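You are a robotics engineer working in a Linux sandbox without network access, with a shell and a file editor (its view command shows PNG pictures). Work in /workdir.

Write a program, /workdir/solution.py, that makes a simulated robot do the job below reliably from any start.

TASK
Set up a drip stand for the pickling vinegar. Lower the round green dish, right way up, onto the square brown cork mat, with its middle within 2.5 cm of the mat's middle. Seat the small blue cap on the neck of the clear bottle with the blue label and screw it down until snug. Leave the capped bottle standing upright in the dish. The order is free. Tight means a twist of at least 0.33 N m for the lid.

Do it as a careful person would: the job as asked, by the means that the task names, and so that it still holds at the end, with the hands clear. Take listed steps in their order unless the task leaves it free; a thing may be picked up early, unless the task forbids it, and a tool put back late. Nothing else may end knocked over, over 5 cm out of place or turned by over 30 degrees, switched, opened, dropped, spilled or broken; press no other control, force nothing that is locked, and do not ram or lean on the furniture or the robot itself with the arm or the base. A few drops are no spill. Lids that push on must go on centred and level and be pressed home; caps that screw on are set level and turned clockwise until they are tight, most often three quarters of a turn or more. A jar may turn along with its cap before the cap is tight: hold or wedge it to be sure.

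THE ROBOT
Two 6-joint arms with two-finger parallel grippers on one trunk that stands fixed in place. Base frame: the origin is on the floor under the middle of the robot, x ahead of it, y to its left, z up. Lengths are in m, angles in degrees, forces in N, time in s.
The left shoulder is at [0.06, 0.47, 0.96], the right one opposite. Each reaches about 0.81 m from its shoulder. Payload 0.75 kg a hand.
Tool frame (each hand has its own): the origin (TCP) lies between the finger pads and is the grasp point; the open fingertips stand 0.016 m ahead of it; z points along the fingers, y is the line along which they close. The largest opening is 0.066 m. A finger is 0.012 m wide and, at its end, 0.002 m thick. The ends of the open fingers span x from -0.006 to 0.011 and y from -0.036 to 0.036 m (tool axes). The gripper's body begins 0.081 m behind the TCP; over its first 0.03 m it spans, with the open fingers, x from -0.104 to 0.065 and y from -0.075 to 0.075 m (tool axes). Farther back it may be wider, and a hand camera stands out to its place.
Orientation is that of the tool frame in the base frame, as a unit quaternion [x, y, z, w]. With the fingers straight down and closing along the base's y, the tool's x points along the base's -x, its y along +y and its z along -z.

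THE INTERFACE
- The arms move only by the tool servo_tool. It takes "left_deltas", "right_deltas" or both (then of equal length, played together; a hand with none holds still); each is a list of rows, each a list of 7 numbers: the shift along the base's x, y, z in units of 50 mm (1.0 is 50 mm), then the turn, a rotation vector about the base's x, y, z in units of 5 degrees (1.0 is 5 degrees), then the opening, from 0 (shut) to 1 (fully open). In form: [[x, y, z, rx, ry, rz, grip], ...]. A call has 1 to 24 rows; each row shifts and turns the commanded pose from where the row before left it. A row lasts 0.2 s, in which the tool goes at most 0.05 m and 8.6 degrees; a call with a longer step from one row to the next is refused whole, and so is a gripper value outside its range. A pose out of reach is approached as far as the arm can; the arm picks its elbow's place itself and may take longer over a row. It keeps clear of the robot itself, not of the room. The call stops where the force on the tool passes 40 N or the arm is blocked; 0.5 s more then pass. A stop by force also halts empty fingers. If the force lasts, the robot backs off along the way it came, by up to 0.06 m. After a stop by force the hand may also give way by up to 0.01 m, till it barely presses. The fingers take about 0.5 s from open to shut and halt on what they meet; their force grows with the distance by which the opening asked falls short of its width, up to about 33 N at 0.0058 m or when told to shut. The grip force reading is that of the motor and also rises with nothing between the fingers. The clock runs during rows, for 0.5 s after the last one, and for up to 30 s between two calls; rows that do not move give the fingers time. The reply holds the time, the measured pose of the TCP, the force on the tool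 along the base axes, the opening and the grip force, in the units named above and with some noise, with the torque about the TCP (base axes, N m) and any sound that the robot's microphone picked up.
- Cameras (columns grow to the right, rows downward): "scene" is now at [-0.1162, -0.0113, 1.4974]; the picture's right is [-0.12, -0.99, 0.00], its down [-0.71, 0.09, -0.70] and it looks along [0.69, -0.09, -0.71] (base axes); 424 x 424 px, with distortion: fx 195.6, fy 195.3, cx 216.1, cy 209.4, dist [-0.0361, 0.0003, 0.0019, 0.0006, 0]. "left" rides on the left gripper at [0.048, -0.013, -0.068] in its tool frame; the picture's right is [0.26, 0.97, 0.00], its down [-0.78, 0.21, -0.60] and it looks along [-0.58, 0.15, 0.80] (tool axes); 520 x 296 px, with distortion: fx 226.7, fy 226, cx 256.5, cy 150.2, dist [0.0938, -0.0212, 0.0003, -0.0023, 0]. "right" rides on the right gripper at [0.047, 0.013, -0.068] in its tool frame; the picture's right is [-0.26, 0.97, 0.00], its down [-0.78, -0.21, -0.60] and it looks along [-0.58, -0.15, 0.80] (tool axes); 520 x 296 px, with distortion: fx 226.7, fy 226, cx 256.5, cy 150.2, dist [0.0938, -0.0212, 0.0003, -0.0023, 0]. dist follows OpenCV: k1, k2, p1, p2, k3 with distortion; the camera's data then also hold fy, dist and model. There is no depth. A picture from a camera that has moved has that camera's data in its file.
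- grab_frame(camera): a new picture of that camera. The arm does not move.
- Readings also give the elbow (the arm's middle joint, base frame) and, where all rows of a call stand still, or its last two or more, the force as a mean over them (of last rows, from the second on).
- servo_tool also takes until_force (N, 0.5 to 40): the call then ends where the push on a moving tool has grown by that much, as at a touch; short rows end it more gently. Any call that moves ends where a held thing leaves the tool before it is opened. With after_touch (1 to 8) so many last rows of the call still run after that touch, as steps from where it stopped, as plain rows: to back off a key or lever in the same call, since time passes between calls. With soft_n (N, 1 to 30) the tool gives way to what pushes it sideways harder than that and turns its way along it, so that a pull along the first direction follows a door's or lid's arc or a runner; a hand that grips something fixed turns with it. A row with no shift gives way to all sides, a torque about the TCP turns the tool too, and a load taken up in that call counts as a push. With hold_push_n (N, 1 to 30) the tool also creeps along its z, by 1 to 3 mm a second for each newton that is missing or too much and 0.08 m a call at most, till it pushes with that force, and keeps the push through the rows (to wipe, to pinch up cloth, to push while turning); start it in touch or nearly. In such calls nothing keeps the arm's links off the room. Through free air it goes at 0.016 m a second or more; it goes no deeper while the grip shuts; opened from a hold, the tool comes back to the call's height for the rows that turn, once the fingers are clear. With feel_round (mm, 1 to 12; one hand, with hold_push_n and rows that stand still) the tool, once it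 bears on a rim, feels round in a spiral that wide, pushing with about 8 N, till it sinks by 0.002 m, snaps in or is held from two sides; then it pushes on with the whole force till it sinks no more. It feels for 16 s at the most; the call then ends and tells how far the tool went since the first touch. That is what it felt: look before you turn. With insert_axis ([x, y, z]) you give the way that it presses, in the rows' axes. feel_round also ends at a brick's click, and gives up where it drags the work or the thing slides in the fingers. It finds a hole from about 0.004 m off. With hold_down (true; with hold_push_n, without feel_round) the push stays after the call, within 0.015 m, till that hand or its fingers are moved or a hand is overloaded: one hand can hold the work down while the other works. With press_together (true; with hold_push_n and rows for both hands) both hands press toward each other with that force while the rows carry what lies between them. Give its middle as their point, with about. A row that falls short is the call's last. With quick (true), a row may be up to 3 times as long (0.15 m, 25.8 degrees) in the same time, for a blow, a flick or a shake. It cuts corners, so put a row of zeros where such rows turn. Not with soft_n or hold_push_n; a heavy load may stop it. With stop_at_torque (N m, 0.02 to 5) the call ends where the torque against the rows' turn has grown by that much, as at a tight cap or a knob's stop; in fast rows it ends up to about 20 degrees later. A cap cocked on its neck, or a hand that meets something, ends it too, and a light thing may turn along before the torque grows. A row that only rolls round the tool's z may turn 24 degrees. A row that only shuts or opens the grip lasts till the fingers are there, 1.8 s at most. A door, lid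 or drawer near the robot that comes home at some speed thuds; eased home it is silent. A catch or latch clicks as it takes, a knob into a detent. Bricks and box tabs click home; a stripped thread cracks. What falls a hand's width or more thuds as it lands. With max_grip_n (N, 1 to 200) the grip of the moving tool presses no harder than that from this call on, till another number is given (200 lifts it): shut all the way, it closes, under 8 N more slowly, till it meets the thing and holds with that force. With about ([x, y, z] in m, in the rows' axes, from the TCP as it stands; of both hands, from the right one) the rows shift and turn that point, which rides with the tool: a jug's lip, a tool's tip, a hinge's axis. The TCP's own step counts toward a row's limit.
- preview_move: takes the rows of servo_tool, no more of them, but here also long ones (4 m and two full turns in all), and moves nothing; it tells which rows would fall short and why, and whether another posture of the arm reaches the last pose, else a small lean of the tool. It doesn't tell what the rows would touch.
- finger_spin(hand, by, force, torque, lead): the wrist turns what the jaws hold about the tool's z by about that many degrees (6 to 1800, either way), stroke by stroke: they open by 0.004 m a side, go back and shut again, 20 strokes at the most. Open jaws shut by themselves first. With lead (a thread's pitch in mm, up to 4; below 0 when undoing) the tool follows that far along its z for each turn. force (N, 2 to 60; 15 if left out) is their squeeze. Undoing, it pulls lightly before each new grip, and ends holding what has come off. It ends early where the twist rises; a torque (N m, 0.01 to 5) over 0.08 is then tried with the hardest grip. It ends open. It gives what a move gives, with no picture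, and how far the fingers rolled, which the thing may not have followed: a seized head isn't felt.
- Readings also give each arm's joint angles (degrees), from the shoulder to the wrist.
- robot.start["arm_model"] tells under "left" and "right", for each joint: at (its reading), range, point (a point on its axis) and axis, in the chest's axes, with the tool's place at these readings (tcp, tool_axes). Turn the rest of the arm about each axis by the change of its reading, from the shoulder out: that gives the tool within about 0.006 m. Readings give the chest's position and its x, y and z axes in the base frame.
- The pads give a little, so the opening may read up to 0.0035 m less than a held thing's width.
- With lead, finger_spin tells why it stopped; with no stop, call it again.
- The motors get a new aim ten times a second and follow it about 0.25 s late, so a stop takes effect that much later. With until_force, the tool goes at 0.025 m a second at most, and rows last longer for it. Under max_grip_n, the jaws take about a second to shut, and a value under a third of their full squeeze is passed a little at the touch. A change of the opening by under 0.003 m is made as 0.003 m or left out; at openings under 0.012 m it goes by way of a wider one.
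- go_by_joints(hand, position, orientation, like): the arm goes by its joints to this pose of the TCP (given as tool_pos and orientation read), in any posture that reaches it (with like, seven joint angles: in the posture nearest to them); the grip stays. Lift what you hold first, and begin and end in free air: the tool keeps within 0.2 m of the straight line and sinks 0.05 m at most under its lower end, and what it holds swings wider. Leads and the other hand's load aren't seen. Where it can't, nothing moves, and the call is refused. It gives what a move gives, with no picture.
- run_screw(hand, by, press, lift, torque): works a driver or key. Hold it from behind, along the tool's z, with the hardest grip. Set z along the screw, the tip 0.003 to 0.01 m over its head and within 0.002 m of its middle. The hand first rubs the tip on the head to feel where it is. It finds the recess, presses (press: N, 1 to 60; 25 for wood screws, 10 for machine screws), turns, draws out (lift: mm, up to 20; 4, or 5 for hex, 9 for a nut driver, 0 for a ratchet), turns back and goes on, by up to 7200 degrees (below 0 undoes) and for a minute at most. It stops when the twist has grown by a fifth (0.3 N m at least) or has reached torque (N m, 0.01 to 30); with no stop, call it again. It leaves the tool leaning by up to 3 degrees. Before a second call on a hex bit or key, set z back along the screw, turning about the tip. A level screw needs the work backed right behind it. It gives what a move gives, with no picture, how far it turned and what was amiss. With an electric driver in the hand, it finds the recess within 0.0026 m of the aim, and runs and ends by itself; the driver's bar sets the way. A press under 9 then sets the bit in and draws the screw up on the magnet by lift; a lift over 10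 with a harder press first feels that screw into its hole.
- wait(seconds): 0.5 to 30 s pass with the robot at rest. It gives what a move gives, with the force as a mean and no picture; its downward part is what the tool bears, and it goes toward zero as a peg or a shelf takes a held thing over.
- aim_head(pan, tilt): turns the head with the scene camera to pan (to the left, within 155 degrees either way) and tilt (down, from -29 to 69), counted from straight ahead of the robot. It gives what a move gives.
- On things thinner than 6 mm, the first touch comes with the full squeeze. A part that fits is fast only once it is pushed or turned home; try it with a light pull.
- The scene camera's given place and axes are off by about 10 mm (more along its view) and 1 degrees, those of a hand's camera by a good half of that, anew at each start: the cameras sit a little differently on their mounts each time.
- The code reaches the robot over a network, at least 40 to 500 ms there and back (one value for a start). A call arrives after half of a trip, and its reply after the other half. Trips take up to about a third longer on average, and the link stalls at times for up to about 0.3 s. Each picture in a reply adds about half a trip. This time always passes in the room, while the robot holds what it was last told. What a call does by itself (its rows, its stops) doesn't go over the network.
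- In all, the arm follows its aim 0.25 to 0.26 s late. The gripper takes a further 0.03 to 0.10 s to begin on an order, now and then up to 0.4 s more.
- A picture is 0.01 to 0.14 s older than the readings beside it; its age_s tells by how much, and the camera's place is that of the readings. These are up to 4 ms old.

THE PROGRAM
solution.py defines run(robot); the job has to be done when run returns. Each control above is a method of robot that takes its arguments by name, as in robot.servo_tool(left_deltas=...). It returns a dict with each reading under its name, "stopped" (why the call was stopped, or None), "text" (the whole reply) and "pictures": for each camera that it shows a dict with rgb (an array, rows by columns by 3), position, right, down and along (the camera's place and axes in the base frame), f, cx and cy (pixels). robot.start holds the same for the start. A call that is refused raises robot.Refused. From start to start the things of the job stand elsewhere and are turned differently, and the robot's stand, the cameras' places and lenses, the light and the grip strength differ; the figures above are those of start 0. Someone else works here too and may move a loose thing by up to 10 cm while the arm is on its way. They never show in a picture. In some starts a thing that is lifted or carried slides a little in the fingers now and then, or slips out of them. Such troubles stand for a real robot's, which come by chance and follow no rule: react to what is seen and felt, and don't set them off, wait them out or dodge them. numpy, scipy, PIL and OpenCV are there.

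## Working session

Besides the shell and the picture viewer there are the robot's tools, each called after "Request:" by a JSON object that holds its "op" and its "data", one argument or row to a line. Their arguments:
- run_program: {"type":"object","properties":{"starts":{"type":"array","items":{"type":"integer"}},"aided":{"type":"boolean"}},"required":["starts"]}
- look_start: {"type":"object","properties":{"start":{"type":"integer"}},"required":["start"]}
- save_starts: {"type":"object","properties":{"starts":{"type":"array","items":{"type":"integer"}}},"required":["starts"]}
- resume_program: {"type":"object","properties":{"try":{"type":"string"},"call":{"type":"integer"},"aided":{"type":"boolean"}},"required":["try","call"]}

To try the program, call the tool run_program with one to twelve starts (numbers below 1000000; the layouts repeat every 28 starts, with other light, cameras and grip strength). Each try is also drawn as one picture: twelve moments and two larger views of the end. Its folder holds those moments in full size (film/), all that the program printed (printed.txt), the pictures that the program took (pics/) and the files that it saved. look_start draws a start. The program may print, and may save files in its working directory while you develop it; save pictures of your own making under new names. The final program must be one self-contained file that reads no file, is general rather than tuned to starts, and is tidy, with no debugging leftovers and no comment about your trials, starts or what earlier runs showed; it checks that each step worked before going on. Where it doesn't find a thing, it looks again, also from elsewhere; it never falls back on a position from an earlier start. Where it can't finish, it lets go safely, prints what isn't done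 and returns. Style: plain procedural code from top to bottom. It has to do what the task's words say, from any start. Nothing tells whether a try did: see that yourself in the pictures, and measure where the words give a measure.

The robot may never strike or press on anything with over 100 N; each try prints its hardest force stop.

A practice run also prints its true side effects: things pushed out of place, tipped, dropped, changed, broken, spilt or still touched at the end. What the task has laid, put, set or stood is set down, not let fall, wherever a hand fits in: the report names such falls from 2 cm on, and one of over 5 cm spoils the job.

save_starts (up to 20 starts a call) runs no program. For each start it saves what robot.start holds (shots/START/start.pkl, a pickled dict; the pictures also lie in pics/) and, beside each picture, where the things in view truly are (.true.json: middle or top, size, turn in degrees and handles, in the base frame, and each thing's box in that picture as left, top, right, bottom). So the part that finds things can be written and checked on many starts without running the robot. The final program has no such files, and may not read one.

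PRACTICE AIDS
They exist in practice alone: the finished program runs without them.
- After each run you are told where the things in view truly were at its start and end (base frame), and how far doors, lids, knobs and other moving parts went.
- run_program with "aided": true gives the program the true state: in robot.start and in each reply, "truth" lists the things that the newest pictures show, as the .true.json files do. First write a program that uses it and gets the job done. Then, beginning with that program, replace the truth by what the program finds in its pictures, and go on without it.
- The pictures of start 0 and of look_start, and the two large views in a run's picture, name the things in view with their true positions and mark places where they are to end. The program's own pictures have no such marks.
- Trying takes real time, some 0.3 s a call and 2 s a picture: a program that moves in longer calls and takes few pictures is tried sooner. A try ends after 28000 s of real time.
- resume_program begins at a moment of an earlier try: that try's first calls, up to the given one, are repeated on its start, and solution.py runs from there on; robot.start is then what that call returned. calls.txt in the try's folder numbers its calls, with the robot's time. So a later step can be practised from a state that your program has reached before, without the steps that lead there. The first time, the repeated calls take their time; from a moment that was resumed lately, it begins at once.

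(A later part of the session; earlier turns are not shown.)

View /workdir/pics/a.png

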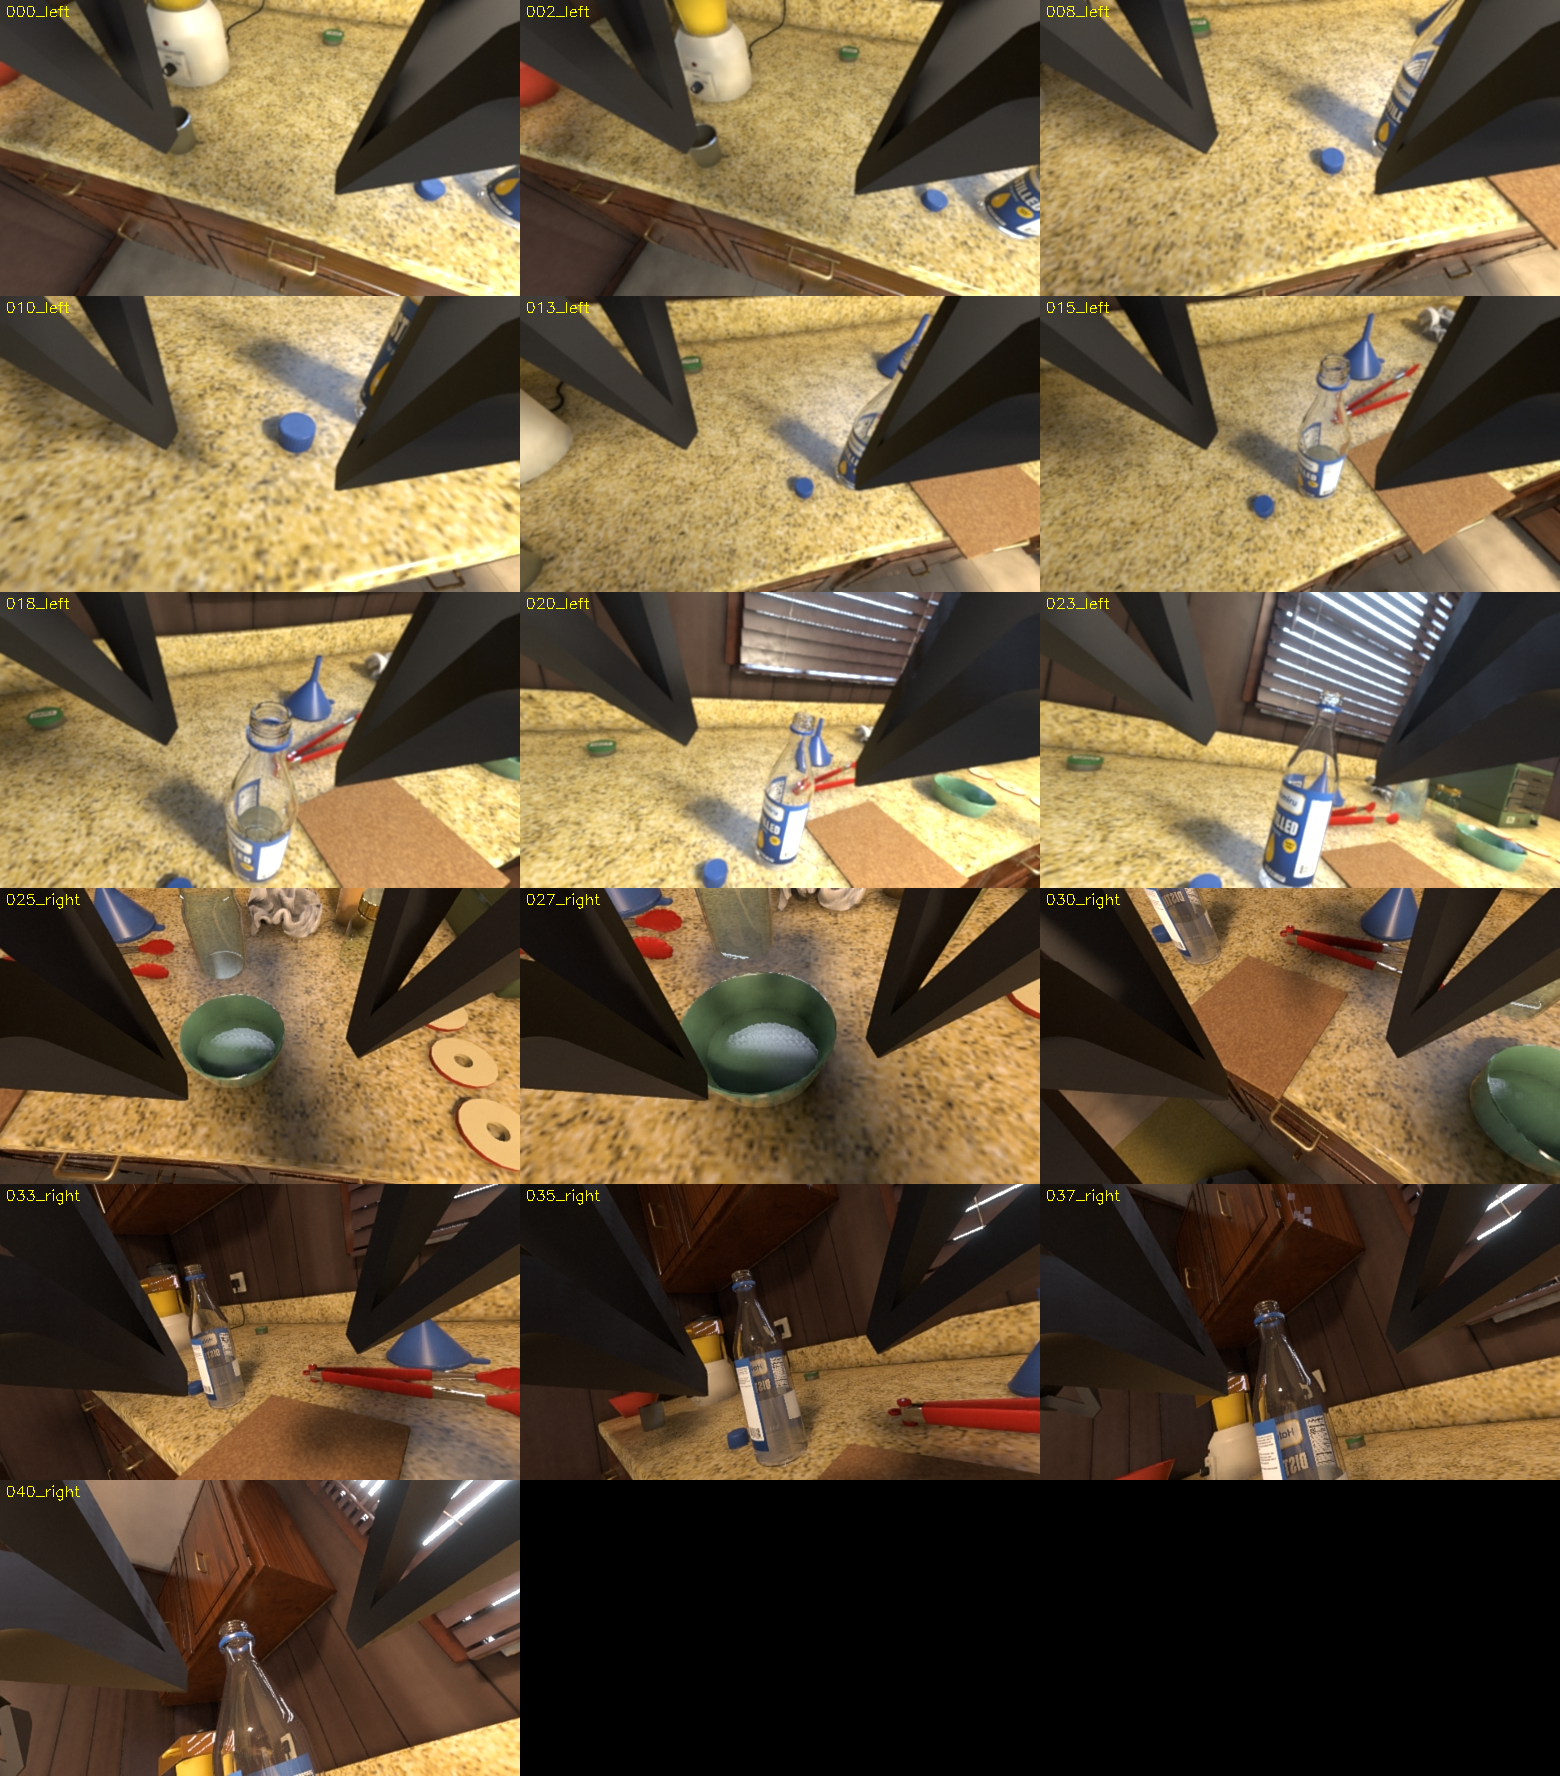

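```bash
cd /workdir; cat > dev.py <<'E'
import pickle, numpy as np, cv2
from scipy.spatial.transform import Rotation as Rot
np.set_printoptions(precision=4,suppress=True,linewidth=160)
def load(path):
    L=pickle.load(open(path,'rb')); out=[]; last=None
    for k,(name,kw,r) in enumerate(L):
        if 'left_tool_pos' in r: last=r
        for c,p in r['pictures'].items():
            p=dict(p); p['cam']=c; p['read']=last; p['truth']=r.get('truth'); p['call']=k
            p['R']=Rot.from_matrix(np.c_[p['right'],p['down'],p['along']]).as_matrix(); p['p']=np.array(p['position'])
            p['K']=np.array([[p['f'],0,p['cx']],[0,p['fy'],p['cy']],[0,0,1]])
            out.append(p)
    return L,out
def proj(v,P,R=None,p=None):
    R=v['R'] if R is None else R; p=v['p'] if p is None else p
    X=(np.asarray(P,float)-p)@R; z=X[...,2]; x=X[...,0]/np.maximum(z,1e-6); y=X[...,1]/np.maximum(z,1e-6)
    k1,k2,p1,p2,_=v['dist']; r2=x*x+y*y; bad=(z<=0)|(r2>3); r2=np.minimum(r2,3); g=1+k1*r2+k2*r2*r2
    u=x*g+2*p1*x*y+p2*(r2+2*x*x); w=y*g+p1*(r2+2*y*y)+2*p2*x*y
    o=np.stack([u*v['f']+v['cx'],w*v['fy']+v['cy']],-1); o[bad]=-1e4
    return o
def norm(v,px):
    n=cv2.undistortPointsIter(np.asarray(px,float).reshape(-1,1,2),v['K'],np.array(v['dist'],float),None,None,(3,30,1e-8)).reshape(-1,2)
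    return np.c_[n,np.ones(len(n))]
def hit(v,px,z,R=None,p=None):
    R=v['R'] if R is None else R; p=v['p'] if p is None else p
    d=norm(v,px)@R.T
    return p+d*((z-p[2])/d[:,2])[:,None]
def ortho(v,x0=0.2,x1=0.9,y0=-0.6,y1=0.7,res=0.0015,z=0.91):
    X,Y=np.meshgrid(np.arange(x1,x0,-res),np.arange(y1,y0,-res),indexing='ij')
    m=proj(v,np.stack([X,Y,np.full_like(X,z)],-1)).astype(np.float32)
    return cv2.remap(v['rgb'],m[...,0],m[...,1],cv2.INTER_CUBIC)
E
cat > t1.py <<'E'
from dev import *
L,V=load('runs/003_start0/log.pkl')
for i,v in enumerate(V): print(i,v['cam'],v['call'],v['p'],v['age_s'])
ims=[ortho(V[i])[:,:,::-1] for i in (0,2,4,5,7,8,11,13)]
cv2.imwrite('pics/a.png',np.vstack([np.hstack(ims[k:k+2]) for k in range(0,8,2)]))
print(V[7]['truth'])
E
python3 t1.py
```

```text
0 scene 0 [-0.1162 -0.0113  1.4974] 0.107
1 right 0 [ 0.2526 -0.458   1.2271] 0.118
2 left 0 [0.2537 0.456  1.2264] 0.107
3 left 2 [0.2505 0.4568 1.2666] 0.111
4 left 7 [0.3239 0.3508 1.1703] 0.125
5 left 9 [0.3616 0.3321 1.0717] 0.107
6 left 11 [0.32   0.3513 1.2687] 0.097
7 left 13 [0.3308 0.2769 1.2688] 0.112
8 left 15 [0.3843 0.2345 1.2362] 0.094
9 left 17 [0.2632 0.33   1.2303] 0.119
10 left 19 [0.2556 0.3364 1.1066] 0.1
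11 right 21 [ 0.3316 -0.3729  1.1655] 0.125
12 right 23 [ 0.3716 -0.3523  1.0915] 0.107
13 right 25 [ 0.2905 -0.1781  1.1668] 0.12
14 right 27 [ 0.2782 -0.1565  1.1041] 0.1
15 right 29 [ 0.299  -0.0688  1.0393] 0.115
16 right 31 [ 0.3411 -0.0045  1.0362] 0.123
17 right 33 [0.3667 0.0343 1.0239] 0.105
18 scene 34 [-0.1162 -0.0113  1.4974] 0.103
19 scene 36 [-0.1099  0.0259  1.5152] 0.111
[{'name': 'nut dish', 'centre': [0.483, -0.318, 0.93], 'size': [0.12, 0.114, 0.041], 'yaw': -47.0, 'tilt': 0, 'foot_top_z': [0.91, 0.951]}, {'name': 'cork trivet', 'centre': [0.432, 0.001, 0.913], 'size': [0.19, 0.19, 0.006], 'yaw': 5.0, 'tilt': 0, 'foot_top_z': [0.91, 0.916]}, {'name': 'condiment bottle', 'centre': [0.477, 0.176, 1.026], 'size': [0.066, 0.066, 0.233], 'yaw': -175.0, 'tilt': 0, 'foot_top_z': [0.91, 1.143]}, {'name': 'nut dish', 'top': [0.483, -0.318, 0.914], 'size': [0.076, 0.076], 'yaw': -47.0}, {'name': 'apple ring', 'centre': [0.41, -0.58, 0.913], 'size': [0.063, 0.064, 0.006], 'yaw': -90.0, 'tilt': 0, 'foot_top_z': [0.91, 0.916]}, {'name': 'lid', 'centre': [0.47, 0.27, 0.919], 'size': [0.032, 0.032, 0.018], 'yaw': -90.0, 'tilt': 0, 'foot_top_z': [0.91, 0.928]}, {'name': 'apple ring', 'centre': [0.485, -0.58, 0.913], 'size': [0.063, 0.064, 0.006], 'yaw': -90.0, 'tilt': 0, 'foot_top_z': [0.91, 0.916]}, {'name': 'apple ring', 'centre': [0.56, -0.58, 0.913], 'size': [0.063, 0.064, 0.006], 'yaw': -90.0, 'tilt': 0, 'foot_top_z': [0.91, 0.916]}, {'name': 'lid', 'centre': [0.675, -0.5, 0.999], 'size': [0.061, 0.061, 0.015], 'yaw': -90.0, 'tilt': 0, 'foot_top_z': [0.991, 1.006]}, {'name': 'screw-top jelly jar', 'centre': [0.675, -0.5, 0.956], 'size': [0.072, 0.072, 0.093], 'yaw': -90.0, 'tilt': 0, 'foot_top_z': [0.91, 1.003]}, {'name': 'pint canning jar', 'centre': [0.645, -0.27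, 0.971], 'size': [0.08, 0.08, 0.122], 'yaw': -90.0, 'tilt': 0, 'foot_top_z': [0.91, 1.032]}]
```

View /workdir/pics/a.png

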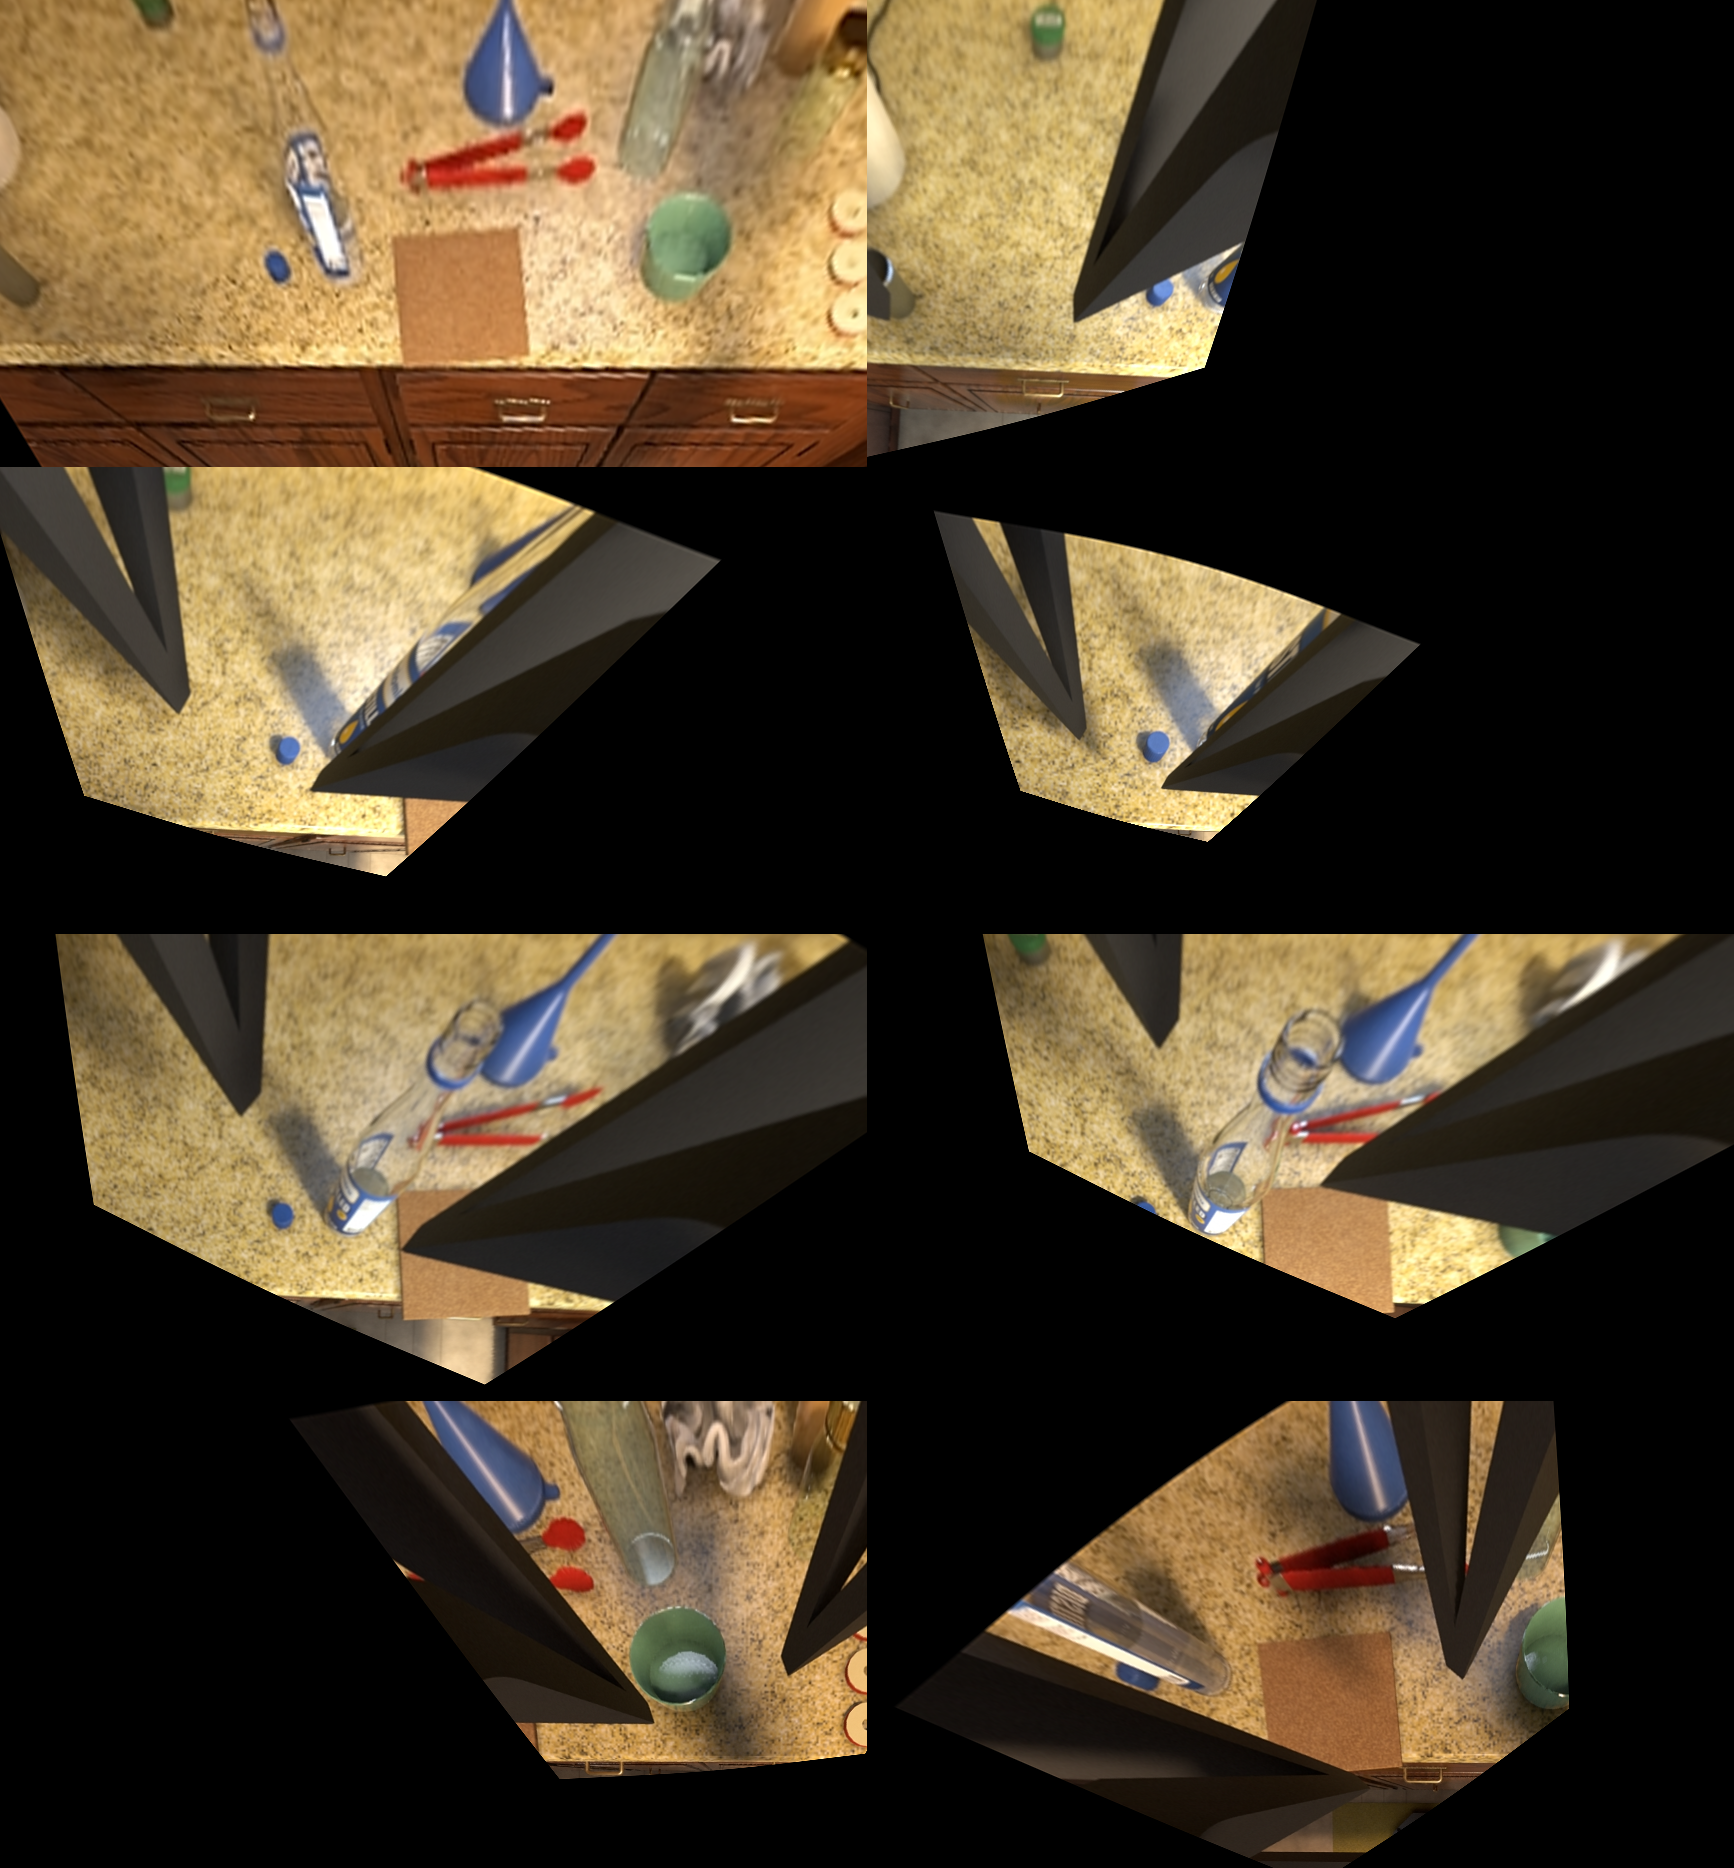

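```bash
cd /workdir; cat > ba.py <<'E'
from dev import *
import time
TOP=0.91; RES=0.002; X0,X1,Y0,Y1=0.18,0.86,-0.62,0.72
GX,GY=np.meshgrid(np.arange(X0,X1,RES),np.arange(Y0,Y1,RES),indexing='ij')
GRID=np.stack([GX,GY,np.full_like(GX,TOP)],-1)
def counter_mask(rgb):
    s=cv2.GaussianBlur(rgb,(0,0),2).astype(np.float32)+1
    r,g,b=s[...,0],s[...,1],s[...,2]
    m=(r>60)&(g>0.6*r)&(g<1.08*r)&(b<1.05*r)
    return cv2.erode(m.astype(np.uint8),np.ones((5,5),np.uint8))
def flatten(v):
    if 'mask' not in v:
        v['mask']=counter_mask(v['rgb']); v['gray']=np.log(v['rgb'].astype(np.float32).mean(2)+10)
    m=proj(v,GRID).astype(np.float32)
    ok=cv2.remap(v['mask'],m[...,0],m[...,1],cv2.INTER_NEAREST).astype(np.float32)
    d=GRID-v['p']; dist=np.linalg.norm(d,axis=-1); foot=dist/v['f']*dist/np.abs(d[...,2])
    ok*=(foot<0.011)
    g=cv2.remap(cv2.GaussianBlur(v['gray'],(0,0),0.6),m[...,0],m[...,1],cv2.INTER_CUBIC)
    def bl(s): return cv2.GaussianBlur(g*ok,(0,0),s)/(cv2.GaussianBlur(ok,(0,0),s)+1e-4)
    h=(bl(1.0)-bl(3.5))*ok
    h/=np.sqrt(cv2.GaussianBlur(h*h,(0,0),5)/(cv2.GaussianBlur(ok,(0,0),5)+1e-3)+1e-5)
    v['flat']=(h.astype(np.float32),ok,v['R'].copy(),v['p'].copy())
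def match(a,b,reach,half=12,step=12):
    A,oa,Ra,pa=a['flat']; B,ob,Rb,pb=b['flat']; k=2*half+1
    good=(cv2.blur(oa,(k,k))>0.9)&(cv2.blur(ob,(k,k))>(0.9 if reach<6 else 0.5))
    n=half+reach; Bp=cv2.copyMakeBorder(B,reach,reach,reach,reach,cv2.BORDER_CONSTANT,value=0)
    out=[]
    for i in range(half,A.shape[0]-half,step):
        for j in range(half,A.shape[1]-half,step):
            if not good[i,j]: continue
            T=A[i-half:i+half+1,j-half:j+half+1]
            c=cv2.matchTemplate(Bp[i-half:i+half+2*reach+1,j-half:j+half+2*reach+1],T,cv2.TM_CCORR)/k/k
            y,x=np.unravel_index(c.argmax(),c.shape)
            if c[y,x]<0.3 or min(x,y)==0 or max(x,y)==2*reach: continue
            dy=0.5*(c[y-1,x]-c[y+1,x])/(c[y-1,x]-2*c[y,x]+c[y+1,x]); dx=0.5*(c[y,x-1]-c[y,x+1])/(c[y,x-1]-2*c[y,x]+c[y,x+1])
            out.append((i,j,i+y-reach+dy,j+x-reach+dx,c[y,x]))
    if len(out)<8: return None
    o=np.array(out)
    H,inl=cv2.findHomography(o[:,:2],o[:,2:4],cv2.RANSAC,1.5 if reach>5 else 1.0)
    if H is None or inl.sum()<8: return None
    tot=len(o); o=o[inl.ravel()>0]
    def rays(ij,R,p):
        X=(np.c_[X0+ij[:,0]*RES,Y0+ij[:,1]*RES,np.full(len(ij),TOP)]-p)@R
        return X/X[:,2:]
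    return rays(o[:,:2],Ra,pa),rays(o[:,2:4],Rb,pb),tot,o[:,4].mean()
def skew(v):
    z=np.zeros(len(v)); return np.stack([np.stack([z,-v[:,2],v[:,1]],1),np.stack([v[:,2],z,-v[:,0]],1),np.stack([-v[:,1],v[:,0],z],1)],1)
def ground(v,n):
    d=n@v['R'].T; t=(TOP-v['p'][2])/d[:,2]; D=d*t[:,None]
    Pm=np.eye(3)[None,:2]-(d[:,:2]/d[:,2:])[:,:,None]*np.array([0,0,1.])
    J=np.concatenate([Pm,-Pm@skew(D)],2)
    dist=np.linalg.norm(D,axis=1)
    return (v['p']+D)[:,:2],J,dist/v['f']*np.sqrt(dist/np.abs(D[:,2]))
def adjust(V,pairs,anchors=(),iters=6):
    N=len(V)
    for it in range(iters):
        Hs=np.zeros((6*N,6*N)); g=np.zeros(6*N); rs=[]
        for i,v in enumerate(V):
            sp,sr=(0.008,np.radians(0.8)) if v['cam']=='scene' else (0.012,np.radians(3))
            r=np.r_[v['p']-v['p0'],Rot.from_matrix(v['R']@v['R0'].T).as_rotvec()]; w=np.r_[[sp**-2]*3,[sr**-2]*3]
            s=slice(6*i,6*i+6); Hs[s,s]+=np.diag(w); g[s]+=w*r
        for (i,j),m in pairs.items():
            a,Ja,fa=ground(V[i],m[0]); b,Jb,fb=ground(V[j],m[1]); r=a-b
            sig=0.25*np.hypot(fa,fb)+0.0001; e=np.linalg.norm(r,axis=1)/sig
            w=1/sig**2/(1+(e/2)**2 if it>1 else 1+e/3); rs.append(e)
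            J=np.concatenate([Ja,-Jb],2); ix=np.r_[6*i:6*i+6,6*j:6*j+6]
            Hs[np.ix_(ix,ix)]+=np.einsum('n,nka,nkb->ab',w,J,J); g[ix]+=np.einsum('n,nka,nk->a',w,J,r)
        for i,px,P,sig in anchors:
            v=V[i]; n=norm(v,px); d=n@v['R'].T; D=d*((P[2]-v['p'][2])/d[:,2])[:,None]
            Pm=np.eye(3)[None,:2]-(d[:,:2]/d[:,2:])[:,:,None]*np.array([0,0,1.]); J=np.concatenate([Pm,-Pm@skew(D)],2)[0]
            r=(v['p']+D[0])[:2]-P[:2]; s=slice(6*i,6*i+6); Hs[s,s]+=J.T@J/sig**2; g[s]+=J.T@r/sig**2
        x=-np.linalg.solve(Hs,g)
        for i,v in enumerate(V):
            v['p']=v['p']+x[6*i:6*i+3]; v['R']=Rot.from_rotvec(x[6*i+3:6*i+6]).as_matrix()@v['R']
    return np.median(np.concatenate(rs)),np.linalg.inv(Hs)
def solve(V,verbose=False):
    for v in V: v['R0']=v['R'].copy(); v['p0']=v['p'].copy()
    for reach in (28,8,3,3):
        t=time.time()
        for v in V: flatten(v)
        pairs={}
        for i in range(len(V)):
            ov=[(V[i]['flat'][1]*V[j]['flat'][1]).sum() for j in range(i)]
            for j in np.argsort(ov)[::-1][:6]:
                if ov[j]<3000: continue
                m=match(V[i],V[j],reach)
                if m is not None and (len(m[0])>15 or len(m[0])>0.5*m[2]): pairs[i,j]=m
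        e,C=adjust(V,pairs)
        if verbose: print(reach,len(pairs),e,time.time()-t)
    return pairs,C
if __name__=='__main__':
    L,V=load('runs/003_start0/log.pkl')
    pairs,C=solve(V,True)
    print({k:(len(m[0]),m[2],round(m[3],2)) for k,m in pairs.items()})
    for i,v in enumerate(V):
        dR=v['R']@v['R0'].T; s=''
        if v['cam']!='scene':
            tp=np.array(v['read'][v['cam']+'_tool_pos']); s=(dR@(tp-v['p0'])+v['p']-tp)*1000; s=str(np.round(s,1))+' tool '+str(np.round(Rot.from_quat(v['read'][v['cam']+'_orientation']).inv().apply(Rot.from_matrix(dR).as_rotvec(degrees=True)),2))+str(v['read'][v['cam']+'_joint angles'])
        print(i,v['cam'],np.round((v['p']-v['p0'])*1000,1),np.round(Rot.from_matrix(dR).as_rotvec(degrees=True),2),np.round(np.degrees(np.sqrt(np.diag(C)[6*i+3:6*i+6])),2),s)
    ims=[ortho(V[i])[:,:,::-1] for i in (0,4,7,13)]
    for v in [V[0]]:
        print(hit(v,[[129,210]],0.919))
E
python3 ba.py
```

```text
28 82 0.3823946597665995 2.317685604095459
8 84 0.32291419582732195 4.900154113769531
3 84 0.27333949785202544 3.228008985519409
3 85 0.2746303981416618 3.4110679626464844
{(1, np.int64(0)): (105, 143, np.float64(0.61)), (2, np.int64(0)): (158, 160, np.float64(0.68)), (3, np.int64(2)): (281, 292, np.float64(0.84)), (3, np.int64(0)): (166, 166, np.float64(0.69)), (4, np.int64(0)): (190, 204, np.float64(0.63)), (4, np.int64(2)): (99, 102, np.float64(0.75)), (4, np.int64(3)): (105, 109, np.float64(0.77)), (5, np.int64(4)): (112, 115, np.float64(0.79)), (5, np.int64(0)): (83, 91, np.float64(0.56)), (5, np.int64(2)): (21, 21, np.float64(0.66)), (5, np.int64(3)): (28, 28, np.float64(0.69)), (6, np.int64(4)): (282, 291, np.float64(0.83)), (6, np.int64(0)): (241, 256, np.float64(0.65)), (6, np.int64(2)): (153, 157, np.float64(0.82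)), (6, np.int64(3)): (161, 165, np.float64(0.82)), (6, np.int64(5)): (114, 116, np.float64(0.78)), (7, np.int64(0)): (176, 195, np.float64(0.64)), (7, np.int64(6)): (213, 221, np.float64(0.8)), (7, np.int64(4)): (175, 182, np.float64(0.8)), (7, np.int64(2)): (93, 93, np.float64(0.83)), (7, np.int64(5)): (87, 88, np.float64(0.76)), (7, np.int64(3)): (100, 100, np.float64(0.82)), (8, np.int64(0)): (118, 158, np.float64(0.6)), (8, np.int64(7)): (144, 155, np.float64(0.79)), (8, np.int64(6)): (139, 142, np.float64(0.81)), (8, np.int64(4)): (137, 138, np.float64(0.81)), (8, np.int64(5)): (66, 66, np.float64(0.81)), (8, np.int64(2)): (39, 39, np.float64(0.81)), (9, np.int64(0)): (190, 231, np.float64(0.63)), (9, np.int64(8)): (197, 224, np.float64(0.76)), (9, np.int64(7)): (166, 183, np.float64(0.8)), (9, np.int64(6)): (184, 188, np.float64(0.81)), (9, np.int64(4)): (169, 177, np.float64(0.82)), (9, np.int64(5)): (75, 76, np.float64(0.81)), (10, np.int64(9)): (193, 226, np.float64(0.79)), (10, np.int64(0)): (121, 142, np.float64(0.61)), (10, np.int64(8)): (141, 157, np.float64(0.76)), (10, np.int64(6)): (153, 155, np.float64(0.79)), (10, np.int64(4)): (152, 156, np.float64(0.8)), (10, np.int64(7)): (105, 118, np.float64(0.78)), (11, np.int64(0)): (81, 94, np.float64(0.54)), (11, np.int64(1)): (91, 98, np.float64(0.76)), (11, np.int64(9)): (22, 24, np.float64(0.49)), (11, np.int64(7)): (16, 19, np.float64(0.41)), (11, np.int64(8)): (13, 16, np.float64(0.39)), (12, np.int64(11)): (69, 82, np.float64(0.75)), (12, np.int64(0)): (37, 42, np.float64(0.51)), (12, np.int64(1)): (50, 55, np.float64(0.74)), (12, np.int64(9)): (8, 8, np.float64(0.52)), (13, np.int64(0)): (97, 152, np.float64(0.59)), (13, np.int64(9)): (98, 114, np.float64(0.64)), (13, np.int64(8)): (76, 80, np.float64(0.68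)), (13, np.int64(7)): (63, 70, np.float64(0.69)), (13, np.int64(10)): (67, 78, np.float64(0.63)), (13, np.int64(6)): (67, 68, np.float64(0.72)), (14, np.int64(0)): (83, 125, np.float64(0.59)), (14, np.int64(9)): (81, 102, np.float64(0.64)), (14, np.int64(7)): (94, 102, np.float64(0.67)), (14, np.int64(6)): (104, 108, np.float64(0.66)), (14, np.int64(4)): (95, 100, np.float64(0.63)), (14, np.int64(8)): (70, 75, np.float64(0.63)), (15, np.int64(0)): (81, 99, np.float64(0.63)), (15, np.int64(7)): (83, 88, np.float64(0.68)), (15, np.int64(6)): (99, 101, np.float64(0.72)), (15, np.int64(4)): (95, 97, np.float64(0.71)), (15, np.int64(14)): (81, 87, np.float64(0.75)), (15, np.int64(9)): (56, 62, np.float64(0.68)), (16, np.int64(9)): (57, 57, np.float64(0.71)), (16, np.int64(4)): (56, 56, np.float64(0.76)), (16, np.int64(6)): (57, 57, np.float64(0.74)), (16, np.int64(10)): (57, 57, np.float64(0.64)), (16, np.int64(0)): (30, 35, np.float64(0.58)), (16, np.int64(8)): (43, 43, np.float64(0.7)), (18, np.int64(0)): (433, 446, np.float64(0.74)), (18, np.int64(9)): (121, 152, np.float64(0.63)), (18, np.int64(6)): (148, 173, np.float64(0.62)), (18, np.int64(7)): (127, 153, np.float64(0.63)), (18, np.int64(4)): (124, 148, np.float64(0.61)), (18, np.int64(8)): (99, 118, np.float64(0.61)), (19, np.int64(0)): (332, 400, np.float64(0.68)), (19, np.int64(18)): (315, 388, np.float64(0.68)), (19, np.int64(9)): (130, 172, np.float64(0.63)), (19, np.int64(6)): (159, 191, np.float64(0.63)), (19, np.int64(7)): (129, 177, np.float64(0.63)), (19, np.int64(4)): (139, 168, np.float64(0.61))}
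0 scene [  7.1   3.9 -26.6] [-0.22  0.63 -0.42] [0.03 0.02 0.29] 
1 right [ -0.3  32.8 -17.7] [1.37 1.15 0.12] [0.09 0.06 0.3 ] [ -1.7  34.6 -18.9] tool [-1.37  1.15 -0.13][0.0, -19.3, 0.0, 90.8, -0.1, 108.9, -0.1]
2 left [  0.6 -21.4 -24.4] [-0.57 -1.43  2.11] [0.03 0.03 0.29] [  1.8 -20.3 -23.3] tool [ 0.58 -1.42 -2.11][0.1, -19.2, 0.0, 90.9, -0.1, 108.9, -0.2]
3 left [  0.9 -21.5 -26.4] [-0.57 -1.43  2.09] [0.04 0.03 0.29] [  2.1 -20.4 -25.4] tool [ 0.57 -1.42 -2.09][-0.1, -17.1, 0.0, 80.8, -0.1, 116.4, -0.3]
4 left [ -7.5 -17.2 -21.9] [-1.17 -1.09  2.14] [0.02 0.02 0.29] [ -5.8 -16.8 -20.8] tool [ 0.49 -1.53 -2.14][22.8, -3.7, 0.0, 86.4, -0.1, 97.5, -6.9]
5 left [ -9.7 -17.1 -17. ] [-1.21 -1.12  2.24] [0.02 0.02 0.29] [ -7.9 -16.6 -15.9] tool [ 0.47 -1.58 -2.24][23.2, 4.5, 0.0, 95.1, 0.1, 80.2, -7.0]
6 left [ -7.1 -17.  -27.1] [-1.16 -1.08  2.08] [0.02 0.03 0.29] [ -5.3 -16.7 -25.9] tool [ 0.46 -1.52 -2.08][23.0, 1.9, 0.0, 60.1, 0.1, 118.2, -7.1]
7 left [ -9.4 -13.2 -27. ] [-1.37 -0.83  2.08] [0.02 0.03 0.29] [ -7.7 -13.2 -25.9] tool [ 0.54 -1.52 -2.06][33.8, 13.5, 0.0, 43.9, 0.3, 123.0, -5.5]
8 left [-11.8 -12.3 -25.1] [-1.68 -0.57  2.04] [0.02 0.03 0.29] [-10.3 -12.1 -23.8] tool [ 0.6  -1.51 -2.16][34.4, 23.5, 0.0, 33.9, 0.8, 113.8, -5.0]
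9 left [ -3.  -17.6 -22.5] [-2.28 -0.18  1.74] [0.02 0.02 0.29] [ -1.8 -17.  -20.7] tool [ 0.58 -1.62 -2.3 ][30.6, -21.4, 0.0, 90.3, 4.8, 82.4, -9.0]
10 left [ -1.  -19.2 -13.2] [-2.6   0.18  1.49] [0.02 0.02 0.29] [  0.1 -17.7 -11.5] tool [ 0.26 -1.54 -2.56][27.4, -36.2, 0.0, 127.6, 14.9, 41.4, -19.8]
11 right [ -4.8  27.5 -15.7] [ 1.2   1.49 -0.14] [0.07 0.05 0.3 ] [ -6.6  28.8 -16.8] tool [-1.63  1.    0.13][17.5, -3.9, 0.0, 87.5, 0.0, 96.9, -2.1]
12 right [ -6.7  25.8 -12.2] [ 1.17  1.56 -0.43] [0.07 0.05 0.3 ] [ -8.5  26.8 -13.4] tool [-1.63  1.06  0.44][18.7, 4.2, 0.0, 91.6, 0.0, 83.7, -1.2]
13 right [ -0.9  15.3 -17.9] [0.48 1.74 0.06] [0.03 0.03 0.29] [ -3.   16.  -18.9] tool [-1.64  0.76 -0.07][49.6, 12.9, 0.0, 65.8, -0.1, 101.5, 0.0]
14 right [  0.6  17.6 -12.5] [ 0.18  1.51 -0.41] [0.02 0.02 0.29] [  0.6  17.3 -13.8] tool [-0.7   0.72  1.21][52.9, -5.7, 0.0, 101.7, 2.4, 41.1, -3.3]
15 right [ 1.2 12.9 -8. ] [-0.16  1.3  -0.98] [0.02 0.02 0.3 ] [ 2.4 12.  -9.4] tool [0.34 0.85 1.36][57.8, 7.0, 0.0, 103.0, -3.8, 10.9, 4.1]
16 right [ 1.1  7.6 -6.6] [-0.31  1.37 -1.35] [0.04 0.04 0.32] [ 3.1  6.5 -8.2] tool [1.03 1.01 1.31][57.7, 18.3, 0.0, 92.9, 8.2, -5.0, -8.1]
17 right [0. 0. 0.] [0. 0. 0.] [3. 3. 3.] [ 0. -0.  0.] tool [0. 0. 0.][57.5, 26.6, 0.0, 88.6, 0.5, -24.0, -0.3]
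18 scene [  7.1   4.1 -26.6] [-0.23  0.63 -0.43] [0.03 0.03 0.29] 
19 scene [ 11.4  -0.5 -30. ] [-0.45  0.5  -0.51] [0.03 0.03 0.29] 
[[0.4562 0.2594 0.919 ]]
```

```bash
cd /workdir; cat > solution.py <<'E'
import numpy as np, pickle
from scipy.spatial.transform import Rotation as Rot
LOG=[]
def run(robot):
    st={'r':robot.start}
    LOG.append(('start',{},robot.start))
    def call(name,**kw):
        r=getattr(robot,name)(**kw); LOG.append((name,kw,r))
        if 'left_tool_pos' in r: st['r']=r
        return r
    def pose(h):
        r=st['r']; return np.array(r[h+'_tool_pos']),Rot.from_quat(r[h+'_orientation'])
    cmd={h:pose(h) for h in('left','right')}
    def move(goals):
        n=1; D={}
        for h,(p,R) in goals.items():
            p0,R0=cmd[h]; d=np.array(p)-p0; w=(R*R0.inv()).as_rotvec(degrees=True); D[h]=d,w
            n=int(max(n,np.ceil(np.linalg.norm(d)/0.03),np.ceil(np.linalg.norm(w)/7)))
            cmd[h]=(np.array(p),R)
        rows={h+'_deltas':[list(d/n/0.05)+list(w/n/5)+[1.0]]*n+[[0]*6+[1.0]]*3 for h,(d,w) in D.items()}
        for k in range(0,n+3,24): r=call('servo_tool',**{a:b[k:k+24] for a,b in rows.items()})
        if r['stopped']: print(r['stopped'])
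    def ori(yaw,pitch,roll):
        return Rot.from_euler('z',yaw,degrees=True)*Rot.from_euler('y',180-pitch,degrees=True)*Rot.from_euler('z',roll,degrees=True)
    Lp=[(0.40,0.47,1.15,0,0,0),(0.42,0.47,1.05,0,0,0),(0.42,0.47,1.05,-10,0,60),(0.42,0.47,1.08,-10,0,-60),(0.42,0.47,1.1,-10,0,0),(0.36,0.46,1.08,-10,25,0),(0.36,0.46,1.08,-10,50,0),(0.42,0.46,1.08,0,68,0),(0.42,0.46,1.1,-35,55,0),(0.42,0.46,1.1,25,45,0),
        (0.52,0.46,1.12,0,45,0),(0.42,0.44,1.22,-5,30,0),(0.36,0.25,1.24,-36,8,0),(0.36,0.25,1.24,-36,8,50),(0.36,0.25,1.24,-36,40,0),(0.5,0.2,1.24,-32,50,0),(0.42,0.44,1.22,-5,30,0)]
    Rp=[(0.40,-0.42,1.15,8,0,0),(0.42,-0.35,1.05,18,0,0),(0.42,-0.35,1.05,18,0,60),(0.42,-0.35,1.08,18,0,-60),(0.38,-0.15,1.1,45,0,0),(0.38,-0.12,1.08,47,25,0),(0.38,-0.12,1.08,47,50,0),(0.38,-0.1,1.08,49,68,0),(0.38,-0.1,1.1,15,55,0),(0.38,-0.1,1.1,75,45,0),
        (0.42,-0.05,1.08,49,70,0),(0.33,-0.05,1.06,57,80,0),(0.33,-0.12,1.1,52,60,0),(0.33,-0.12,1.1,52,60,50),(0.33,-0.2,1.15,45,40,0),(0.45,-0.3,1.15,24,40,0),(0.38,-0.4,1.15,12,10,0)]
    for l,r in zip(Lp,Rp):
        move({'left':(l[:3],ori(*l[3:])),'right':(r[:3],ori(*r[3:]))})
        call('grab_frame',camera='left'); call('grab_frame',camera='right')
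    pickle.dump(LOG,open('log.pkl','wb'))
E
```

```text
(no output)
```

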